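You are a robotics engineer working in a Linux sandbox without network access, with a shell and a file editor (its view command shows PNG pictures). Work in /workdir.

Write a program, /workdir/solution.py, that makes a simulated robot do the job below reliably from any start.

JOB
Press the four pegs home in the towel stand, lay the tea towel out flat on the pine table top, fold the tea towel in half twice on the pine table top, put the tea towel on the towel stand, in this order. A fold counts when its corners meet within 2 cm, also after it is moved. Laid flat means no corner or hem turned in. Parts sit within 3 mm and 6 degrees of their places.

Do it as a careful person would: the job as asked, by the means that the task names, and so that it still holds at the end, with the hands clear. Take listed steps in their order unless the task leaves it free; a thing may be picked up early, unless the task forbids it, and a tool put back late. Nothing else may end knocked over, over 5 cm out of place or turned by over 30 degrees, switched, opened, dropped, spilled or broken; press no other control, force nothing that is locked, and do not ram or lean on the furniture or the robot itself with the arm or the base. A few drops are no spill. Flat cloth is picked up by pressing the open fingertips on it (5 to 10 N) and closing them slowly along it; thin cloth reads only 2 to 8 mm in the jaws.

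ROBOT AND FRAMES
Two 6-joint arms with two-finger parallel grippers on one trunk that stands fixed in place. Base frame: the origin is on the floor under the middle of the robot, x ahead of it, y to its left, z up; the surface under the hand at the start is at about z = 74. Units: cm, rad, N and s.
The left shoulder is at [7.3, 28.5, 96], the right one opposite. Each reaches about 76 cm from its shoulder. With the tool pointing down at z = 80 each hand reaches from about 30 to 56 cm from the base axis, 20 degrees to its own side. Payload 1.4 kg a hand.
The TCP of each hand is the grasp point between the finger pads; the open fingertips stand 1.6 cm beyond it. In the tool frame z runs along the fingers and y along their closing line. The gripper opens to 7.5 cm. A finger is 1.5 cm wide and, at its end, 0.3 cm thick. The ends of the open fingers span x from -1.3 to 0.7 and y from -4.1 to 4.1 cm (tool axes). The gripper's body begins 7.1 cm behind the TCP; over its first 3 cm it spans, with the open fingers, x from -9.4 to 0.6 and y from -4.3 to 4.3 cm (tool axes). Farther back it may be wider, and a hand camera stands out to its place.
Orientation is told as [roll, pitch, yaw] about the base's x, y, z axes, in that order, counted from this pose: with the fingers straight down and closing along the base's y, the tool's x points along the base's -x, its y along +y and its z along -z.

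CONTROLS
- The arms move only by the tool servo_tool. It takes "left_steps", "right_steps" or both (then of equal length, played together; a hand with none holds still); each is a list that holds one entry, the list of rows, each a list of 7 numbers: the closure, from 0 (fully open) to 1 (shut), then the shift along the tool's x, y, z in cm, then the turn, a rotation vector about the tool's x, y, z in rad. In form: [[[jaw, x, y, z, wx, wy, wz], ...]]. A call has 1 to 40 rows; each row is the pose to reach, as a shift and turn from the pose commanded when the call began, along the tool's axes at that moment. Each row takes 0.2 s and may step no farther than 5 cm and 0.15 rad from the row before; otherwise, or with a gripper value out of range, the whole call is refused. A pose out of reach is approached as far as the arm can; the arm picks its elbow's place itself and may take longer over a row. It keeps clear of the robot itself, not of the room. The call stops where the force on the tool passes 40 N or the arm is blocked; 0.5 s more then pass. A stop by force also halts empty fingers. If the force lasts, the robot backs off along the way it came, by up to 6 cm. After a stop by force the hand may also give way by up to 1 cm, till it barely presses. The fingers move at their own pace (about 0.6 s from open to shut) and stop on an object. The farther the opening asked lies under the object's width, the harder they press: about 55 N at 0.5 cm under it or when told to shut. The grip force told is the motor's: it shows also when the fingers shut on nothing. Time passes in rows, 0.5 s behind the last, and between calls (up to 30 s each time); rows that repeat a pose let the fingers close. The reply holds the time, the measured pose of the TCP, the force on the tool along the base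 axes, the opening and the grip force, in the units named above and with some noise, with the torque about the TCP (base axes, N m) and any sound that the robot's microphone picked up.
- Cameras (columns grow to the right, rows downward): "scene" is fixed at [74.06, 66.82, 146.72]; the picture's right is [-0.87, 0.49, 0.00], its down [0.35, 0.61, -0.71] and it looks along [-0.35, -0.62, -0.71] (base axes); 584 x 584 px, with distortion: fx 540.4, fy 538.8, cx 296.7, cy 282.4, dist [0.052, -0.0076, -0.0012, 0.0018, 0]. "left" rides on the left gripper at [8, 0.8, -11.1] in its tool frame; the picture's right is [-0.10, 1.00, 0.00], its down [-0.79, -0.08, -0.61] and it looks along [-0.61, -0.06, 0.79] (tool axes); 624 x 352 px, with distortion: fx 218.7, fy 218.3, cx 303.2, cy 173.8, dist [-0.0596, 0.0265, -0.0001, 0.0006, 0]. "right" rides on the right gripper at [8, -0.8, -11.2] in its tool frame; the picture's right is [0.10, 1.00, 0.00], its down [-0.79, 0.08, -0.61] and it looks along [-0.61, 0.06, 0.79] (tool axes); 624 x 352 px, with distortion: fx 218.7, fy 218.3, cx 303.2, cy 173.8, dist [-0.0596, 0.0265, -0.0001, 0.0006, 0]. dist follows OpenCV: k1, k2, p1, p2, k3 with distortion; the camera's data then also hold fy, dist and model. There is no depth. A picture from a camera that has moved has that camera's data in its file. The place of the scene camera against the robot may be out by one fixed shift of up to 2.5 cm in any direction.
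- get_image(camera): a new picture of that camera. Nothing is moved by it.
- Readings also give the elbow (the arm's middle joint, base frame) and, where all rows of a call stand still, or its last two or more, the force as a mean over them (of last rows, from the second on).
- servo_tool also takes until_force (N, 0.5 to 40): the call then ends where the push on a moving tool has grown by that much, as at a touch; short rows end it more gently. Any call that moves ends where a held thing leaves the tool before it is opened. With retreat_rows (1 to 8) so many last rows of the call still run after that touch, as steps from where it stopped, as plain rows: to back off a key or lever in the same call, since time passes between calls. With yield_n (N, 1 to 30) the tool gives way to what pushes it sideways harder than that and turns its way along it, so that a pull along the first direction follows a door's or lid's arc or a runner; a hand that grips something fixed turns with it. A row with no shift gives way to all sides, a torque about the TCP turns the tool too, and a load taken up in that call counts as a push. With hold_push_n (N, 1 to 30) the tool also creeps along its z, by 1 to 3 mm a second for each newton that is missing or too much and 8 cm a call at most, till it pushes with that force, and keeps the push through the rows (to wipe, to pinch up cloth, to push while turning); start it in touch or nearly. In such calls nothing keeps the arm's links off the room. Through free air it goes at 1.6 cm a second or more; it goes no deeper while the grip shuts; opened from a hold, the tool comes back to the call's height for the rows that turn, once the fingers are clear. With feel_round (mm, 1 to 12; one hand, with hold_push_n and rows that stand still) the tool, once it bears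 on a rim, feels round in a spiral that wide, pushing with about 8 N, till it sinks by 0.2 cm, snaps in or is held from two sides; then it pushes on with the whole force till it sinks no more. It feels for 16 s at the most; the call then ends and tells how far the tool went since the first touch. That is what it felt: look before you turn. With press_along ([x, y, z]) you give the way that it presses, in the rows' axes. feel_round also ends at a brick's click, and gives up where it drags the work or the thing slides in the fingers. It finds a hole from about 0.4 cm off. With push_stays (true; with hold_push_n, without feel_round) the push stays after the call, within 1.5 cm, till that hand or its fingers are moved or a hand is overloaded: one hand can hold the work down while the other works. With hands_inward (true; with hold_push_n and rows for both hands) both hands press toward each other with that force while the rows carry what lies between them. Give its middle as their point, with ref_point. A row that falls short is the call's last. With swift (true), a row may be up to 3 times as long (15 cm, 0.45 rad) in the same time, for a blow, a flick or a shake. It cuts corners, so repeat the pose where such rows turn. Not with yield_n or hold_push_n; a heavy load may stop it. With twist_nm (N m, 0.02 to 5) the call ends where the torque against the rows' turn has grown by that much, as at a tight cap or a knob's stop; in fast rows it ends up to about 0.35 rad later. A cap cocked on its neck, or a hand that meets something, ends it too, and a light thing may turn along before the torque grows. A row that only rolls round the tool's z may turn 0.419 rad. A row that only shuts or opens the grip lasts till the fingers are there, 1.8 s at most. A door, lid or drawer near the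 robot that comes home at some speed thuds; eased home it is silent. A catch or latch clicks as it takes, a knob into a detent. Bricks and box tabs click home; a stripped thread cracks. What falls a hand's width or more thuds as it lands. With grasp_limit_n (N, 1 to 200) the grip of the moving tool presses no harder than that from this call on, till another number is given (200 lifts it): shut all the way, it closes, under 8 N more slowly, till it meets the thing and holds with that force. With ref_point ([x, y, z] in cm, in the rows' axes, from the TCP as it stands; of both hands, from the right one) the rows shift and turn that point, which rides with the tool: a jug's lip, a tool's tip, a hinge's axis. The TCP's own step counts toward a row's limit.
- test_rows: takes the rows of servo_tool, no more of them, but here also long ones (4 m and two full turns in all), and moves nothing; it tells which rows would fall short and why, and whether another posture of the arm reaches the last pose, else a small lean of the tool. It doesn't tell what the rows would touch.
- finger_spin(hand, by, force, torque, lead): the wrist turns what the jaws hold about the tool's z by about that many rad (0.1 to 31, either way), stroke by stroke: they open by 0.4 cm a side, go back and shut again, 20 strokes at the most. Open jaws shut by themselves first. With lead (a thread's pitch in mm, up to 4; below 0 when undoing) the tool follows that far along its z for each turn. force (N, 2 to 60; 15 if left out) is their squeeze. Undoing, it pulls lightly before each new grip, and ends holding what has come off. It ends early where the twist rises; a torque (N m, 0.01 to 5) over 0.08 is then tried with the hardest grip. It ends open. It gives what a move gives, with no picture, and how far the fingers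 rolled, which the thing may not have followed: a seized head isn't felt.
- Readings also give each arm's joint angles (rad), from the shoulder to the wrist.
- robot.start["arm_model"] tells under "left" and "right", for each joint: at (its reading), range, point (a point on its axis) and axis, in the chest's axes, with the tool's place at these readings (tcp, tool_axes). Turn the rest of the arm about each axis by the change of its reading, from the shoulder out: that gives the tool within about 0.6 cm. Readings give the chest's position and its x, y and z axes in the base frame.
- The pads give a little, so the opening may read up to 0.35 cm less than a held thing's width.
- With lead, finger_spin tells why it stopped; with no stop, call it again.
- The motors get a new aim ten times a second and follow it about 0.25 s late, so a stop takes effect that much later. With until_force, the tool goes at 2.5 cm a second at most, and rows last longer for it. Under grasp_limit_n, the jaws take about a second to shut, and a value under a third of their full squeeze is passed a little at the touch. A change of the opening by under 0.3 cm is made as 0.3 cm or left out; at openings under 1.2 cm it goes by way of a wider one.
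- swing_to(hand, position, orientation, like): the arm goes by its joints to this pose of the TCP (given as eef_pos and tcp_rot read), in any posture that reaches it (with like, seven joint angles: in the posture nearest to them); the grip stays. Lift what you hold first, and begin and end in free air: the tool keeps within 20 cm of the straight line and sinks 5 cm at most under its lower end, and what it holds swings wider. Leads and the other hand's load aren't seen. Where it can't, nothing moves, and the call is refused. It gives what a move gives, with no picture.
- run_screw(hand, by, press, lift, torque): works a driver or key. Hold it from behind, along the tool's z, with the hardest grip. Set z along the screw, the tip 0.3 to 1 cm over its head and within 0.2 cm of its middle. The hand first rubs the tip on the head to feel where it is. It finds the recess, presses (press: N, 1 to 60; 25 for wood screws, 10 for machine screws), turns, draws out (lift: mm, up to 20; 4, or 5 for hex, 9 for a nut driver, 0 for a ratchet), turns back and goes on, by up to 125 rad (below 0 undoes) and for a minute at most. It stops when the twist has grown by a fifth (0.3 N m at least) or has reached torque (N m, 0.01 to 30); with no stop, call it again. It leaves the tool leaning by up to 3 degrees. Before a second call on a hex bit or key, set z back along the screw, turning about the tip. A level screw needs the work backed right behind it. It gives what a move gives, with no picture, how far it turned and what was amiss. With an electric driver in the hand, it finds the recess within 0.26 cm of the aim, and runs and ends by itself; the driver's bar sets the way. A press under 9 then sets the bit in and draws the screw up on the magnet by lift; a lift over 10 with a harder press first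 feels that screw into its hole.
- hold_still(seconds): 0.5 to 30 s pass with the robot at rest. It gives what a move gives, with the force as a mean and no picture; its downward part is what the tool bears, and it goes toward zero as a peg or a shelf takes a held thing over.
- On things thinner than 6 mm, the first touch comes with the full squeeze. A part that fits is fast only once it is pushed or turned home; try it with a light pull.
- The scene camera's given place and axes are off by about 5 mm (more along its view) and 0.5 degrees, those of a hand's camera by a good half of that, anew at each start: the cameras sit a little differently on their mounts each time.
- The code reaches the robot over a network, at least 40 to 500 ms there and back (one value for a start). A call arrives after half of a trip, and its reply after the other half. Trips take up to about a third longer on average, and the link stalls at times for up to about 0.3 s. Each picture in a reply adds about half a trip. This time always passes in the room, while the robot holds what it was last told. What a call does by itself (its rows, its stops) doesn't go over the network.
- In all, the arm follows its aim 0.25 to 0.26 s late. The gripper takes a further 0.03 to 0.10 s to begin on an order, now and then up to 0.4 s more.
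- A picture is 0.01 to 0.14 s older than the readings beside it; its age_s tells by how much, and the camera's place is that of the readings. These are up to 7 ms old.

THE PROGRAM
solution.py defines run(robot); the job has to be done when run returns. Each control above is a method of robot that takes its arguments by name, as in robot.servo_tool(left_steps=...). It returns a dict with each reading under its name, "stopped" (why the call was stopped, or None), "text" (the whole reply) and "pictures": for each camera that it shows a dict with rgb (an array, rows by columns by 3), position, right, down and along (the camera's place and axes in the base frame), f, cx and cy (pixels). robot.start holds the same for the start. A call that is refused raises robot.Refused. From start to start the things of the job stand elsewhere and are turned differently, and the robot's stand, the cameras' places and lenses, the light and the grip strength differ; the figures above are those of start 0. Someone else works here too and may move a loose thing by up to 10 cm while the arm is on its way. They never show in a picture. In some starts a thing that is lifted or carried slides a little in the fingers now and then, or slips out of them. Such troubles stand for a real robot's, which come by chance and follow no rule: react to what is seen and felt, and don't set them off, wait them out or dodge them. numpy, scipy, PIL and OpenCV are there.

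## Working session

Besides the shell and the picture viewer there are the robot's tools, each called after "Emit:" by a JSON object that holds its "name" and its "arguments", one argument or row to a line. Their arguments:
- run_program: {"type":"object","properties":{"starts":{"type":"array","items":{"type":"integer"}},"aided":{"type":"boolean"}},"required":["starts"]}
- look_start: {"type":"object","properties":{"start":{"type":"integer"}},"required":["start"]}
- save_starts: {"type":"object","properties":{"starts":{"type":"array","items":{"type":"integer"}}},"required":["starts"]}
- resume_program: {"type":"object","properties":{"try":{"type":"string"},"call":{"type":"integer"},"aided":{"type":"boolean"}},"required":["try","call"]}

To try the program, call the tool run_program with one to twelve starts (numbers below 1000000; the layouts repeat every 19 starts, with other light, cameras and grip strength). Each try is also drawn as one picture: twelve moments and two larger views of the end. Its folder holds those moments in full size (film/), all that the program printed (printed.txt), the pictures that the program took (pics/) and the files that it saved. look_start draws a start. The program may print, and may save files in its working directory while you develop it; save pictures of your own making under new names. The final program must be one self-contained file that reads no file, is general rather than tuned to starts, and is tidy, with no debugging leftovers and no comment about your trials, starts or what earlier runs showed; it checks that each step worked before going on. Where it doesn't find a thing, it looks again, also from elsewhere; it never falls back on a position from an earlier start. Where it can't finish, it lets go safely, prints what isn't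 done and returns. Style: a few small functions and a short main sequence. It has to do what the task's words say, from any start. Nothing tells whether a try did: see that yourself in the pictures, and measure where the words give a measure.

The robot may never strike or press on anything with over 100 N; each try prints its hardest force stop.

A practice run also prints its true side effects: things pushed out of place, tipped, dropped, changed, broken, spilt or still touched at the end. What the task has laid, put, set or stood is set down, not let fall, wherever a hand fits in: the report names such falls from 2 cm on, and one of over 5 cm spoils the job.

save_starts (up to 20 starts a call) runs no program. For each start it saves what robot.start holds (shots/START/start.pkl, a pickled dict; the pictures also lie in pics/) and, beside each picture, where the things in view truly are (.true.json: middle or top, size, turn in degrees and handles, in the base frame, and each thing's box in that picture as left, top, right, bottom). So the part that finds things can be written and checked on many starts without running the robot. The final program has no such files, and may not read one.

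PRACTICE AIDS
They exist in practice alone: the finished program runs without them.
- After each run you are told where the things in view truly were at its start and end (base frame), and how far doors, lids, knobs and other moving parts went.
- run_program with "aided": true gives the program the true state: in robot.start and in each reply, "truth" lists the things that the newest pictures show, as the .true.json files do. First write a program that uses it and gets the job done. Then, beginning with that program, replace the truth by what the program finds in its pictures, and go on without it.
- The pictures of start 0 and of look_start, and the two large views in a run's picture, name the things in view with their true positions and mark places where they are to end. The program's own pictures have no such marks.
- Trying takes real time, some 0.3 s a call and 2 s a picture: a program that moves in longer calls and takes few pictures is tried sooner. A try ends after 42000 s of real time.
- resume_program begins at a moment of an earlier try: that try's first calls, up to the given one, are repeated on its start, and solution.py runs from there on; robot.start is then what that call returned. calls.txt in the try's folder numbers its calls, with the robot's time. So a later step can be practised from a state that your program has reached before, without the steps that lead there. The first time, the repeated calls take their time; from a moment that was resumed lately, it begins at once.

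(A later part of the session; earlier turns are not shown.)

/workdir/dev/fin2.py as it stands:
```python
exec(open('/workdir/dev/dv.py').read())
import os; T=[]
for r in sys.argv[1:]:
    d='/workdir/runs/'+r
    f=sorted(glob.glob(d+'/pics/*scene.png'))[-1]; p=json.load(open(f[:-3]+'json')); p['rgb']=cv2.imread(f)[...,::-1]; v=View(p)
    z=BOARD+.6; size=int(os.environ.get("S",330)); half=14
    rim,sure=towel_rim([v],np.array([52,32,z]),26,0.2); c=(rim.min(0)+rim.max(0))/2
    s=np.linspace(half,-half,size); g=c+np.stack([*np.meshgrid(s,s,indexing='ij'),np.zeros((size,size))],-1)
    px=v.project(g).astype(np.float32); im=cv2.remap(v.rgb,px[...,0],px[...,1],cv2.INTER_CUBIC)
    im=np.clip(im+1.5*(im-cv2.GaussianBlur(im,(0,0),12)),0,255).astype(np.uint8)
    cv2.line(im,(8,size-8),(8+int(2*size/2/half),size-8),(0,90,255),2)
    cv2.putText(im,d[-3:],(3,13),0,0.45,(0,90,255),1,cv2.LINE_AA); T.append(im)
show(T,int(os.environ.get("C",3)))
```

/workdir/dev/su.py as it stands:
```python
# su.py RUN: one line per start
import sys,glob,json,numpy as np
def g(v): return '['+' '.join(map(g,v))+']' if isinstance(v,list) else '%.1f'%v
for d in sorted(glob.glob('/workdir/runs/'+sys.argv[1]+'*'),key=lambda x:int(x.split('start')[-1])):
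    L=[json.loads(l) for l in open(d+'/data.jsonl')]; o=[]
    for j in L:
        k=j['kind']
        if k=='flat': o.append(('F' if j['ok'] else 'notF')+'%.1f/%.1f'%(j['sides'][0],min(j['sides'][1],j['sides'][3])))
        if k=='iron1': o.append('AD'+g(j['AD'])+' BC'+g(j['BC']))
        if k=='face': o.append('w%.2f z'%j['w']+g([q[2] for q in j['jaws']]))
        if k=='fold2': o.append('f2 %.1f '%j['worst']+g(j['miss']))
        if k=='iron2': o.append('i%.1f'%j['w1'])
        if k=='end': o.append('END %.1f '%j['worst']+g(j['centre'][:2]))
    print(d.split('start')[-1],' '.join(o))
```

Emit:
{"name": "run_program", "arguments": {
  "starts": [287,288,289,290,291,292,293,294,295,296,297,298],
  "aided": true
}}

```text
start 287: the program ran to its end; ended at 836 s after 669 calls; force stops 0; side effects: none; picture: runs/137_start287/film.png
truly, at the start (base frame, cm): towel stand middle [49.7, 41.4, 74.8], turned -82.0 degrees; pine peg middle [37.3, -19.6, 77.4], turned -95.0 degrees; pine peg middle [36.9, -24.8, 77.4], turned -95.0 degrees; pine peg middle [36.5, -30.0, 77.4], turned -95.0 degrees; pine peg middle [36.0, -35.2, 77.4], turned -95.0 degrees; tea towel middle [58.4, -30.1, 75.2], its own corners [[44.1, -16.2, 74.1], [46.0, -40.5, 74.1], [71.2, -42.8, 74.1], [70.9, -19.5, 74.1]], 48% lying open; pine table top top [69.5, 40.0, 74.0], turned -90.0 degrees; towel stand top [49.7, 41.4, 75.7], turned -82.0 degrees; peg tray middle [36.7, -27.4, 74.6], turned -95.0 degrees
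truly, at the end (base frame, cm): towel stand middle [49.6, 41.3, 74.8], turned -82.0 degrees; pine peg middle [35.8, 51.8, 77.5], turned 13.0 degrees; pine peg middle [60.0, 55.1, 77.5], turned -1.0 degrees; pine peg middle [63.3, 30.9, 77.5], turned -14.0 degrees; pine peg middle [39.1, 27.6, 77.5], turned 3.0 degrees; tea towel middle [51.1, 42.4, 76.6], its own corners [[39.8, 36.7, 76.2], [41.0, 36.8, 75.8], [40.2, 37.1, 75.9], [40.1, 37.3, 76.1]], 26% lying open; pine table top top [69.5, 40.0, 74.0], turned -90.0 degrees; towel stand top [49.6, 41.3, 75.7], turned -82.0 degrees; peg tray middle [36.7, -27.4, 74.6], turned -94.0 degrees
real s 1732

start 288: the program ran to its end; ended at 838 s after 653 calls; force stops 0; side effects: none; picture: runs/137_start288/film.png
truly, at the start (base frame, cm): towel stand middle [51.1, 34.1, 74.8], turned -65.0 degrees; pine peg middle [35.9, -23.4, 77.4], turned -89.0 degrees; pine peg middle [36.0, -28.6, 77.4], turned -89.0 degrees; pine peg middle [36.1, -33.8, 77.4], turned -89.0 degrees; pine peg middle [36.2, -39.0, 77.4], turned -89.0 degrees; tea towel middle [58.4, -30.1, 75.2], its own corners [[44.1, -16.2, 74.1], [46.0, -40.5, 74.1], [71.2, -42.8, 74.1], [70.9, -19.5, 74.1]], 48% lying open; pine table top top [69.5, 40.0, 74.0], turned -90.0 degrees; towel stand top [51.1, 34.1, 75.7], turned -65.0 degrees; peg tray middle [36.0, -31.2, 74.6], turned -89.0 degrees
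truly, at the end (base frame, cm): towel stand middle [50.9, 34.1, 74.8], turned -65.0 degrees; pine peg middle [56.8, 50.3, 77.5], turned 3.0 degrees; pine peg middle [34.7, 40.1, 77.5], turned 7.0 degrees; pine peg middle [67.1, 28.2, 77.5], turned 0.0 degrees; pine peg middle [44.9, 17.9, 77.5], turned -5.0 degrees; tea towel middle [51.4, 34.6, 76.1], its own corners [[42.2, 26.0, 76.3], [42.3, 26.2, 75.8], [42.1, 26.6, 76.0], [42.1, 27.1, 76.1]], 27% lying open; pine table top top [69.5, 40.0, 74.0], turned -90.0 degrees; towel stand top [50.9, 34.1, 75.7], turned -65.0 degrees; peg tray middle [36.0, -31.2, 74.6], turned -89.0 degrees
real s 1773

start 289: the program ran to its end; ended at 995 s after 701 calls; force stops 0; side effects: none; picture: runs/137_start289/film.png
truly, at the start (base frame, cm): towel stand middle [52.1, 24.2, 74.8], turned -116.0 degrees; pine peg middle [36.4, -20.9, 77.4], turned -86.0 degrees; pine peg middle [36.8, -26.1, 77.4], turned -86.0 degrees; pine peg middle [37.2, -31.3, 77.4], turned -86.0 degrees; pine peg middle [37.5, -36.5, 77.4], turned -86.0 degrees; tea towel middle [58.4, -30.1, 75.2], its own corners [[44.1, -16.2, 74.1], [46.0, -40.5, 74.1], [71.2, -42.8, 74.1], [70.9, -19.5, 74.1]], 48% lying open; pine table top top [69.5, 40.0, 74.0], turned -90.0 degrees; towel stand top [52.1, 24.2, 75.7], turned -116.0 degrees; peg tray middle [37.0, -28.7, 74.6], turned -86.0 degrees
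truly, at the end (base frame, cm): towel stand middle [52.0, 24.2, 74.8], turned -116.0 degrees; pine peg middle [35.6, 18.6, 77.5], turned -41.0 degrees; pine peg middle [46.4, 40.5, 77.5], turned 4.0 degrees; pine peg middle [68.3, 29.8, 77.5], turned 1.0 degrees; pine peg middle [57.6, 7.9, 77.5], turned -13.0 degrees; tea towel middle [53.6, 24.6, 76.1], its own corners [[41.0, 24.2, 76.2], [40.9, 24.3, 75.8], [41.3, 24.6, 76.0], [41.4, 25.0, 76.1]], 27% lying open; pine table top top [69.5, 40.0, 74.0], turned -90.0 degrees; towel stand top [52.0, 24.2, 75.7], turned -116.0 degrees; peg tray middle [37.0, -28.7, 74.6], turned -86.0 degrees
real s 2048

start 290: the program ran to its end; ended at 830 s after 664 calls; force stops 0; side effects: none; picture: runs/137_start290/film.png
truly, at the start (base frame, cm): towel stand middle [49.5, 34.2, 74.8], turned -69.0 degrees; pine peg middle [38.3, -23.5, 77.4], turned -93.0 degrees; pine peg middle [38.0, -28.7, 77.4], turned -93.0 degrees; pine peg middle [37.7, -33.9, 77.4], turned -93.0 degrees; pine peg middle [37.4, -39.1, 77.4], turned -93.0 degrees; tea towel middle [58.4, -30.1, 75.2], its own corners [[44.1, -16.2, 74.1], [46.0, -40.5, 74.1], [71.2, -42.8, 74.1], [70.9, -19.5, 74.1]], 48% lying open; pine table top top [69.5, 40.0, 74.0], turned -90.0 degrees; towel stand top [49.5, 34.2, 75.7], turned -69.0 degrees; peg tray middle [37.8, -31.3, 74.6], turned -93.0 degrees
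truly, at the end (base frame, cm): towel stand middle [49.1, 34.3, 74.8], turned -69.0 degrees; pine peg middle [56.1, 50.1, 77.5], turned 1.0 degrees; pine peg middle [33.3, 41.3, 77.5], turned 8.0 degrees; pine peg middle [64.9, 27.3, 77.5], turned -2.0 degrees; pine peg middle [42.1, 18.5, 77.6], turned -11.0 degrees; tea towel middle [49.1, 34.7, 76.2], its own corners [[39.7, 26.4, 76.3], [40.3, 26.4, 75.8], [40.1, 26.4, 76.0], [39.4, 27.7, 76.1]], 27% lying open; pine table top top [69.5, 40.0, 74.0], turned -90.0 degrees; towel stand top [49.1, 34.3, 75.7], turned -69.0 degrees; peg tray middle [37.8, -31.3, 74.6], turned -93.0 degrees
real s 1715

start 291: the program ran to its end; ended at 831 s after 647 calls; force stops 0; side effects: none; picture: runs/137_start291/film.png
truly, at the start (base frame, cm): towel stand middle [50.0, 33.9, 74.8], turned -97.0 degrees; pine peg middle [35.8, -19.5, 77.4], turned -89.0 degrees; pine peg middle [35.9, -24.7, 77.4], turned -89.0 degrees; pine peg middle [36.0, -29.9, 77.4], turned -89.0 degrees; pine peg middle [36.0, -35.1, 77.4], turned -89.0 degrees; tea towel middle [58.4, -30.1, 75.2], its own corners [[44.1, -16.2, 74.1], [46.0, -40.5, 74.1], [71.2, -42.8, 74.1], [70.9, -19.5, 74.1]], 48% lying open; pine table top top [69.5, 40.0, 74.0], turned -90.0 degrees; towel stand top [50.0, 33.9, 75.7], turned -97.0 degrees; peg tray middle [35.9, -27.3, 74.6], turned -89.0 degrees
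truly, at the end (base frame, cm): towel stand middle [49.7, 33.8, 74.8], turned -97.0 degrees; pine peg middle [60.4, 20.2, 77.5], turned -29.0 degrees; pine peg middle [63.3, 44.4, 77.5], turned -6.0 degrees; pine peg middle [39.1, 47.3, 77.5], turned 17.0 degrees; pine peg middle [36.1, 23.1, 77.5], turned -8.0 degrees; tea towel middle [50.6, 34.2, 76.3], its own corners [[38.9, 30.3, 76.3], [39.1, 30.6, 75.8], [38.6, 31.2, 75.9], [39.0, 30.5, 76.1]], 28% lying open; pine table top top [69.5, 40.0, 74.0], turned -90.0 degrees; towel stand top [49.7, 33.8, 75.7], turned -97.0 degrees; peg tray middle [35.9, -27.3, 74.6], turned -89.0 degrees
real s 1691

start 292: the program ran to its end; ended at 881 s after 672 calls; force stops 0; side effects: none; picture: runs/137_start292/film.png
truly, at the start (base frame, cm): towel stand middle [48.9, 41.0, 74.8], turned -74.0 degrees; pine peg middle [37.4, -23.5, 77.4], turned -94.0 degrees; pine peg middle [37.1, -28.7, 77.4], turned -94.0 degrees; pine peg middle [36.8, -33.9, 77.4], turned -94.0 degrees; pine peg middle [36.5, -39.1, 77.4], turned -94.0 degrees; tea towel middle [58.4, -30.1, 75.2], its own corners [[44.1, -16.2, 74.1], [46.0, -40.5, 74.1], [71.2, -42.8, 74.1], [70.9, -19.5, 74.1]], 48% lying open; pine table top top [69.5, 40.0, 74.0], turned -90.0 degrees; towel stand top [48.9, 41.0, 75.7], turned -74.0 degrees; peg tray middle [37.0, -31.3, 74.6], turned -94.0 degrees
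truly, at the end (base frame, cm): towel stand middle [48.7, 40.9, 74.8], turned -74.0 degrees; pine peg middle [57.1, 56.0, 77.5], turned 6.0 degrees; pine peg middle [33.6, 49.4, 77.5], turned 20.0 degrees; pine peg middle [63.8, 32.5, 77.5], turned -2.0 degrees; pine peg middle [40.2, 25.9, 77.5], turned 0.0 degrees; tea towel middle [50.1, 42.2, 76.3], its own corners [[39.7, 35.3, 76.2], [39.3, 35.7, 75.8], [39.4, 36.0, 76.0], [39.8, 36.4, 76.1]], 26% lying open; pine table top top [69.5, 40.0, 74.0], turned -90.0 degrees; towel stand top [48.7, 40.9, 75.7], turned -74.0 degrees; peg tray middle [36.9, -31.3, 74.6], turned -94.0 degrees
real s 1833

start 293: the program ran to its end; ended at 813 s after 644 calls; force stops 0; side effects: none; picture: runs/137_start293/film.png
truly, at the start (base frame, cm): towel stand middle [50.2, 30.3, 74.8], turned -72.0 degrees; pine peg middle [37.4, -20.1, 77.4], turned -91.0 degrees; pine peg middle [37.3, -25.3, 77.4], turned -91.0 degrees; pine peg middle [37.3, -30.5, 77.4], turned -91.0 degrees; pine peg middle [37.2, -35.7, 77.4], turned -91.0 degrees; tea towel middle [58.4, -30.1, 75.2], its own corners [[44.1, -16.2, 74.1], [46.0, -40.5, 74.1], [71.2, -42.8, 74.1], [70.9, -19.5, 74.1]], 48% lying open; pine table top top [69.5, 40.0, 74.0], turned -90.0 degrees; towel stand top [50.2, 30.3, 75.7], turned -72.0 degrees; peg tray middle [37.3, -27.9, 74.6], turned -91.0 degrees
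truly, at the end (base frame, cm): towel stand middle [49.9, 30.1, 74.8], turned -72.0 degrees; pine peg middle [65.3, 22.3, 77.5], turned -28.0 degrees; pine peg middle [57.8, 45.5, 77.5], turned -2.0 degrees; pine peg middle [34.6, 38.0, 77.5], turned 10.0 degrees; pine peg middle [42.1, 14.7, 77.5], turned -14.0 degrees; tea towel middle [51.0, 30.0, 76.3], its own corners [[40.7, 23.0, 76.3], [41.3, 23.8, 75.8], [40.5, 23.3, 76.0], [40.3, 23.1, 76.1]], 27% lying open; pine table top top [69.5, 40.0, 74.0], turned -90.0 degrees; towel stand top [49.9, 30.1, 75.7], turned -72.0 degrees; peg tray middle [37.3, -27.9, 74.6], turned -91.0 degrees
real s 1686

start 294: the program ran to its end; ended at 1319 s after 810 calls; force stops 0; side effects: none; picture: runs/137_start294/film.png
truly, at the start (base frame, cm): towel stand middle [50.0, 35.6, 74.8], turned -95.0 degrees; pine peg middle [37.8, -24.1, 77.4], turned -89.0 degrees; pine peg middle [37.9, -29.3, 77.4], turned -89.0 degrees; pine peg middle [38.0, -34.5, 77.4], turned -89.0 degrees; pine peg middle [38.1, -39.7, 77.4], turned -89.0 degrees; tea towel middle [58.4, -30.1, 75.2], its own corners [[44.1, -16.2, 74.1], [46.0, -40.5, 74.1], [71.2, -42.8, 74.1], [70.9, -19.5, 74.1]], 48% lying open; pine table top top [69.5, 40.0, 74.0], turned -90.0 degrees; towel stand top [50.0, 35.6, 75.7], turned -95.0 degrees; peg tray middle [37.9, -31.9, 74.6], turned -89.0 degrees
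truly, at the end (base frame, cm): towel stand middle [50.0, 35.6, 74.8], turned -95.0 degrees; pine peg middle [38.9, 48.8, 77.6], turned 13.0 degrees; pine peg middle [63.2, 46.7, 77.5], turned 3.0 degrees; pine peg middle [61.0, 22.4, 77.5], turned 3.0 degrees; pine peg middle [36.6, 24.5, 77.5], turned 3.0 degrees; tea towel middle [45.8, 35.6, 76.4], its own corners [[34.0, 31.5, 76.5], [34.3, 32.0, 75.7], [34.3, 31.9, 75.9], [34.4, 33.0, 76.5]], 26% lying open; pine table top top [69.5, 40.0, 74.0], turned -90.0 degrees; towel stand top [50.0, 35.6, 75.7], turned -95.0 degrees; peg tray middle [37.9, -31.9, 74.6], turned -89.0 degrees
real s 2572

start 295: the program ran to its end; ended at 796 s after 638 calls; force stops 0; side effects: none; picture: runs/137_start295/film.png
truly, at the start (base frame, cm): towel stand middle [51.4, 29.5, 74.8], turned -75.0 degrees; pine peg middle [36.8, -19.6, 77.4], turned -87.0 degrees; pine peg middle [37.1, -24.8, 77.4], turned -87.0 degrees; pine peg middle [37.3, -30.0, 77.4], turned -87.0 degrees; pine peg middle [37.6, -35.2, 77.4], turned -87.0 degrees; tea towel middle [58.4, -30.1, 75.2], its own corners [[44.1, -16.2, 74.1], [46.0, -40.5, 74.1], [71.2, -42.8, 74.1], [70.9, -19.5, 74.1]], 48% lying open; pine table top top [69.5, 40.0, 74.0], turned -90.0 degrees; towel stand top [51.4, 29.5, 75.7], turned -75.0 degrees; peg tray middle [37.2, -27.4, 74.6], turned -87.0 degrees
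truly, at the end (base frame, cm): towel stand middle [51.2, 29.5, 74.8], turned -75.0 degrees; pine peg middle [66.2, 21.0, 77.5], turned -29.0 degrees; pine peg middle [59.8, 44.5, 77.5], turned 1.0 degrees; pine peg middle [36.2, 38.1, 77.5], turned 10.0 degrees; pine peg middle [42.8, 14.4, 77.6], turned -14.0 degrees; tea towel middle [52.9, 30.4, 76.5], its own corners [[42.7, 24.0, 76.3], [42.9, 25.1, 75.8], [41.9, 24.2, 75.9], [42.5, 24.2, 76.1]], 26% lying open; pine table top top [69.5, 40.0, 74.0], turned -90.0 degrees; towel stand top [51.2, 29.5, 75.7], turned -75.0 degrees; peg tray middle [37.2, -27.4, 74.6], turned -87.0 degrees
real s 1693

start 296: the program ran to its end; ended at 946 s after 634 calls; force stops 0; side effects: none; picture: runs/137_start296/film.png
truly, at the start (base frame, cm): towel stand middle [51.5, 37.4, 74.8], turned -100.0 degrees; pine peg middle [36.8, -21.0, 77.4], turned -94.0 degrees; pine peg middle [36.4, -26.2, 77.4], turned -94.0 degrees; pine peg middle [36.1, -31.4, 77.4], turned -94.0 degrees; pine peg middle [35.8, -36.5, 77.4], turned -94.0 degrees; tea towel middle [58.4, -30.1, 75.2], its own corners [[44.1, -16.2, 74.1], [46.0, -40.5, 74.1], [71.2, -42.8, 74.1], [70.9, -19.5, 74.1]], 48% lying open; pine table top top [69.5, 40.0, 74.0], turned -90.0 degrees; towel stand top [51.5, 37.4, 75.7], turned -100.0 degrees; peg tray middle [36.3, -28.8, 74.6], turned -94.0 degrees
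truly, at the end (base frame, cm): towel stand middle [51.5, 37.4, 74.8], turned -100.0 degrees; pine peg middle [61.3, 23.2, 77.5], turned -27.0 degrees; pine peg middle [65.7, 47.2, 77.5], turned -2.0 degrees; pine peg middle [41.7, 51.6, 77.5], turned 24.0 degrees; pine peg middle [37.2, 27.6, 77.5], turned 6.0 degrees; tea towel middle [52.5, 37.6, 76.4], its own corners [[41.3, 32.9, 76.4], [41.5, 34.2, 75.8], [40.5, 33.6, 75.9], [41.0, 32.9, 76.2]], 28% lying open; pine table top top [69.5, 40.0, 74.0], turned -90.0 degrees; towel stand top [51.5, 37.4, 75.7], turned -100.0 degrees; peg tray middle [36.3, -28.8, 74.6], turned -94.0 degrees
real s 1914

start 297: the program ran to its end; ended at 873 s after 639 calls; force stops 0; side effects: none; picture: runs/137_start297/film.png
truly, at the start (base frame, cm): towel stand middle [51.6, 34.6, 74.8], turned -71.0 degrees; pine peg middle [36.3, -24.1, 77.4], turned -87.0 degrees; pine peg middle [36.5, -29.3, 77.4], turned -87.0 degrees; pine peg middle [36.7, -34.5, 77.4], turned -87.0 degrees; pine peg middle [37.0, -39.7, 77.4], turned -87.0 degrees; tea towel middle [58.4, -30.1, 75.2], its own corners [[44.1, -16.2, 74.1], [46.0, -40.5, 74.1], [71.2, -42.8, 74.1], [70.9, -19.5, 74.1]], 48% lying open; pine table top top [69.5, 40.0, 74.0], turned -90.0 degrees; towel stand top [51.6, 34.6, 75.7], turned -71.0 degrees; peg tray middle [36.6, -31.9, 74.6], turned -87.0 degrees
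truly, at the end (base frame, cm): towel stand middle [51.6, 34.6, 74.8], turned -71.0 degrees; pine peg middle [59.2, 50.1, 77.5], turned 5.0 degrees; pine peg middle [36.1, 42.2, 77.5], turned 15.0 degrees; pine peg middle [67.1, 27.0, 77.5], turned 8.0 degrees; pine peg middle [44.0, 19.1, 77.5], turned -4.0 degrees; tea towel middle [52.2, 35.3, 76.2], its own corners [[42.1, 28.0, 76.3], [42.7, 27.9, 75.8], [42.3, 27.5, 76.0], [42.0, 28.2, 76.2]], 27% lying open; pine table top top [69.5, 40.0, 74.0], turned -90.0 degrees; towel stand top [51.6, 34.6, 75.7], turned -71.0 degrees; peg tray middle [36.6, -31.9, 74.6], turned -87.0 degrees
real s 1853

start 298: the program ran to its end; ended at 796 s after 621 calls; force stops 0; side effects: none; picture: runs/137_start298/film.png
truly, at the start (base frame, cm): towel stand middle [51.1, 26.8, 74.8], turned -111.0 degrees; pine peg middle [37.1, -19.8, 77.4], turned -92.0 degrees; pine peg middle [36.9, -25.0, 77.4], turned -92.0 degrees; pine peg middle [36.7, -30.2, 77.4], turned -92.0 degrees; pine peg middle [36.5, -35.4, 77.4], turned -92.0 degrees; tea towel middle [58.4, -30.1, 75.2], its own corners [[44.1, -16.2, 74.1], [46.0, -40.5, 74.1], [71.2, -42.8, 74.1], [70.9, -19.5, 74.1]], 48% lying open; pine table top top [69.5, 40.0, 74.0], turned -90.0 degrees; towel stand top [51.1, 26.8, 75.7], turned -111.0 degrees; peg tray middle [36.8, -27.6, 74.6], turned -92.0 degrees
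truly, at the end (base frame, cm): towel stand middle [51.1, 26.8, 74.8], turned -111.0 degrees; pine peg middle [35.3, 19.8, 77.5], turned -43.0 degrees; pine peg middle [44.0, 42.6, 77.5], turned 0.0 degrees; pine peg middle [66.8, 33.8, 77.5], turned -8.0 degrees; pine peg middle [58.1, 11.0, 77.5], turned -11.0 degrees; tea towel middle [52.0, 26.7, 76.2], its own corners [[39.6, 25.3, 76.4], [39.7, 25.8, 75.9], [39.8, 26.0, 76.0], [40.2, 27.1, 76.1]], 27% lying open; pine table top top [69.5, 40.0, 74.0], turned -90.0 degrees; towel stand top [51.1, 26.8, 75.7], turned -111.0 degrees; peg tray middle [36.8, -27.6, 74.6], turned -92.0 degrees
real s 1631
```

```bash
cd /workdir; python3 dev/su.py 137 | sed 's/.*\(AD\[\)/\1/' ; grep "RETRY\|GAVE\|stand again" runs/137_start294/log.txt | cut -c1-160; grep -c RETRY runs/137_*/log.txt | tr '\n' ' '; S=190 C=6 python3 dev/fin2.py 137_start{287..298}
```

```text
AD[-0.0 0.3 0.7] BC[0.7 0.8 0.6] w0.24 z[-2.9 -2.1] f2 1.0 [[-0.3 -0.6 0.3] [0.4 -0.0 -0.1] [-0.4 0.0 0.1] [-0.4 0.1 0.2]] i1.1 w0.40 z[-2.7 -0.9 -1.9 -2.0] i1.3 END 1.3 [1.1 1.0]
AD[-0.9 -0.5 0.2] BC[0.1 -0.1 0.5] w0.24 z[-2.5 -2.0] f2 0.9 [[0.1 -0.5 0.4] [-0.0 -0.2 -0.1] [0.0 0.2 0.1] [0.0 0.5 0.2]] i1.0 w0.40 z[-3.0 -2.0 -2.2 -2.4] i1.1 END 1.1 [0.1 0.5]
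AD[-0.4 -0.5 0.1] BC[0.3 0.5 1.1] w0.27 z[-2.3 -2.1] f2 0.9 [[0.3 -0.5 0.5] [0.1 -0.2 -0.1] [-0.1 0.2 0.1] [0.1 0.1 0.2]] i0.6 w0.41 z[-2.4 -1.4 -1.5 -1.8] i0.9 END 0.9 [1.1 0.4]
AD[-0.2 0.0 0.2] BC[0.3 0.4 1.0] w0.25 z[-2.5 -1.8] f2 1.8 [[-0.8 0.1 0.3] [0.1 -0.1 -0.1] [-0.1 0.1 0.1] [-0.9 1.4 0.3]] i1.8 w0.41 z[-3.2 -1.5 -2.1 -2.6] i1.6 END 1.6 [-0.0 0.2]
AD[0.3 -0.1 0.2] BC[0.1 0.5 0.3] w0.25 z[-2.5 -2.0] f2 0.8 [[0.1 -0.4 0.5] [0.3 -0.1 -0.1] [-0.3 0.1 0.1] [0.2 -0.1 0.2]] i0.7 w0.41 z[-3.1 -1.4 -2.5 -2.7] i1.0 END 1.0 [0.3 0.4]
AD[0.1 0.2 0.1] BC[0.2 0.2 0.5] w0.25 z[-2.1 -1.6] f2 1.0 [[0.5 -0.5 0.5] [0.1 -0.1 -0.1] [-0.1 0.1 0.1] [0.5 0.4 0.2]] i0.8 w0.42 z[-2.6 -1.6 -2.0 -1.9] i1.1 END 1.1 [1.1 0.6]
AD[0.5 0.2 0.1] BC[0.2 0.5 0.2] w0.28 z[-2.5 -2.1] f2 1.0 [[-0.4 -0.2 0.4] [0.3 0.3 -0.1] [-0.3 -0.3 0.1] [-0.4 -0.3 0.2]] i1.1 w0.39 z[-3.0 -0.9 -2.2 -2.9] i1.3 END 1.3 [0.8 0.2]
AD[-1.1 -0.5 -0.1] BC[1.0 -0.4 0.9] w0.27 z[-2.4 -2.4] f2 1.6 [[0.3 -0.4 0.6] [-0.1 -0.0 -0.1] [0.1 0.0 0.1] [-0.5 1.0 0.8]] i1.5 w0.42 z[-2.2 -1.1 -1.5 -1.8] i1.6 END 1.6 [-3.9 0.0]
AD[0.7 0.1 0.2] BC[0.9 0.5 0.2] w0.26 z[-2.7 -2.4] f2 1.1 [[0.4 -0.4 0.5] [0.3 0.5 -0.1] [-0.3 -0.5 0.1] [0.3 -0.4 0.2]] i1.1 w0.38 z[-1.8 -0.5 -1.9 -1.7] i1.4 END 1.4 [1.4 0.5]
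AD[0.2 0.3 0.2] BC[1.0 0.5 0.7] w0.27 z[-2.6 -2.1] f2 1.8 [[0.4 -1.0 0.5] [0.3 0.7 0.0] [-0.3 -0.7 0.0] [0.7 -1.1 0.3]] i1.9 w0.39 z[-3.2 -1.4 -2.8 -2.8] i1.4 END 1.4 [0.5 -0.1]
AD[-0.8 -0.2 0.6] BC[1.1 -0.1 1.1] w0.26 z[-2.7 -2.1] f2 1.3 [[-1.1 0.5 0.4] [0.1 0.3 -0.1] [-0.1 -0.3 0.1] [-0.8 0.5 0.2]] i1.3 w0.39 z[-2.8 -1.1 -1.9 -2.4] i0.9 END 0.9 [0.2 0.7]
AD[-0.6 -0.3 0.1] BC[0.9 0.4 0.6] w0.24 z[-2.5 -2.1] f2 1.7 [[-0.0 -0.2 0.7] [0.1 -0.1 -0.1] [-0.1 0.1 0.1] [-0.7 1.3 0.2]] i1.6 w0.41 z[-3.1 -1.9 -2.4 -2.5] i1.9 END 1.9 [0.8 0.0]
1267.6 c786 p208 stand again [49.74, 35.59, -4.76] [45.27, 36.05, -5.72]
runs/137_start287/log.txt:0 runs/137_start288/log.txt:0 runs/137_start289/log.txt:0 runs/137_start290/log.txt:0 runs/137_start291/log.txt:0 runs/137_start292/log.txt:0 runs/137_start293/log.txt:0 runs/137_start294/log.txt:0 runs/137_start295/log.txt:0 runs/137_start296/log.txt:0 runs/137_start297/log.txt:0 runs/137_start298/log.txt:0 
```

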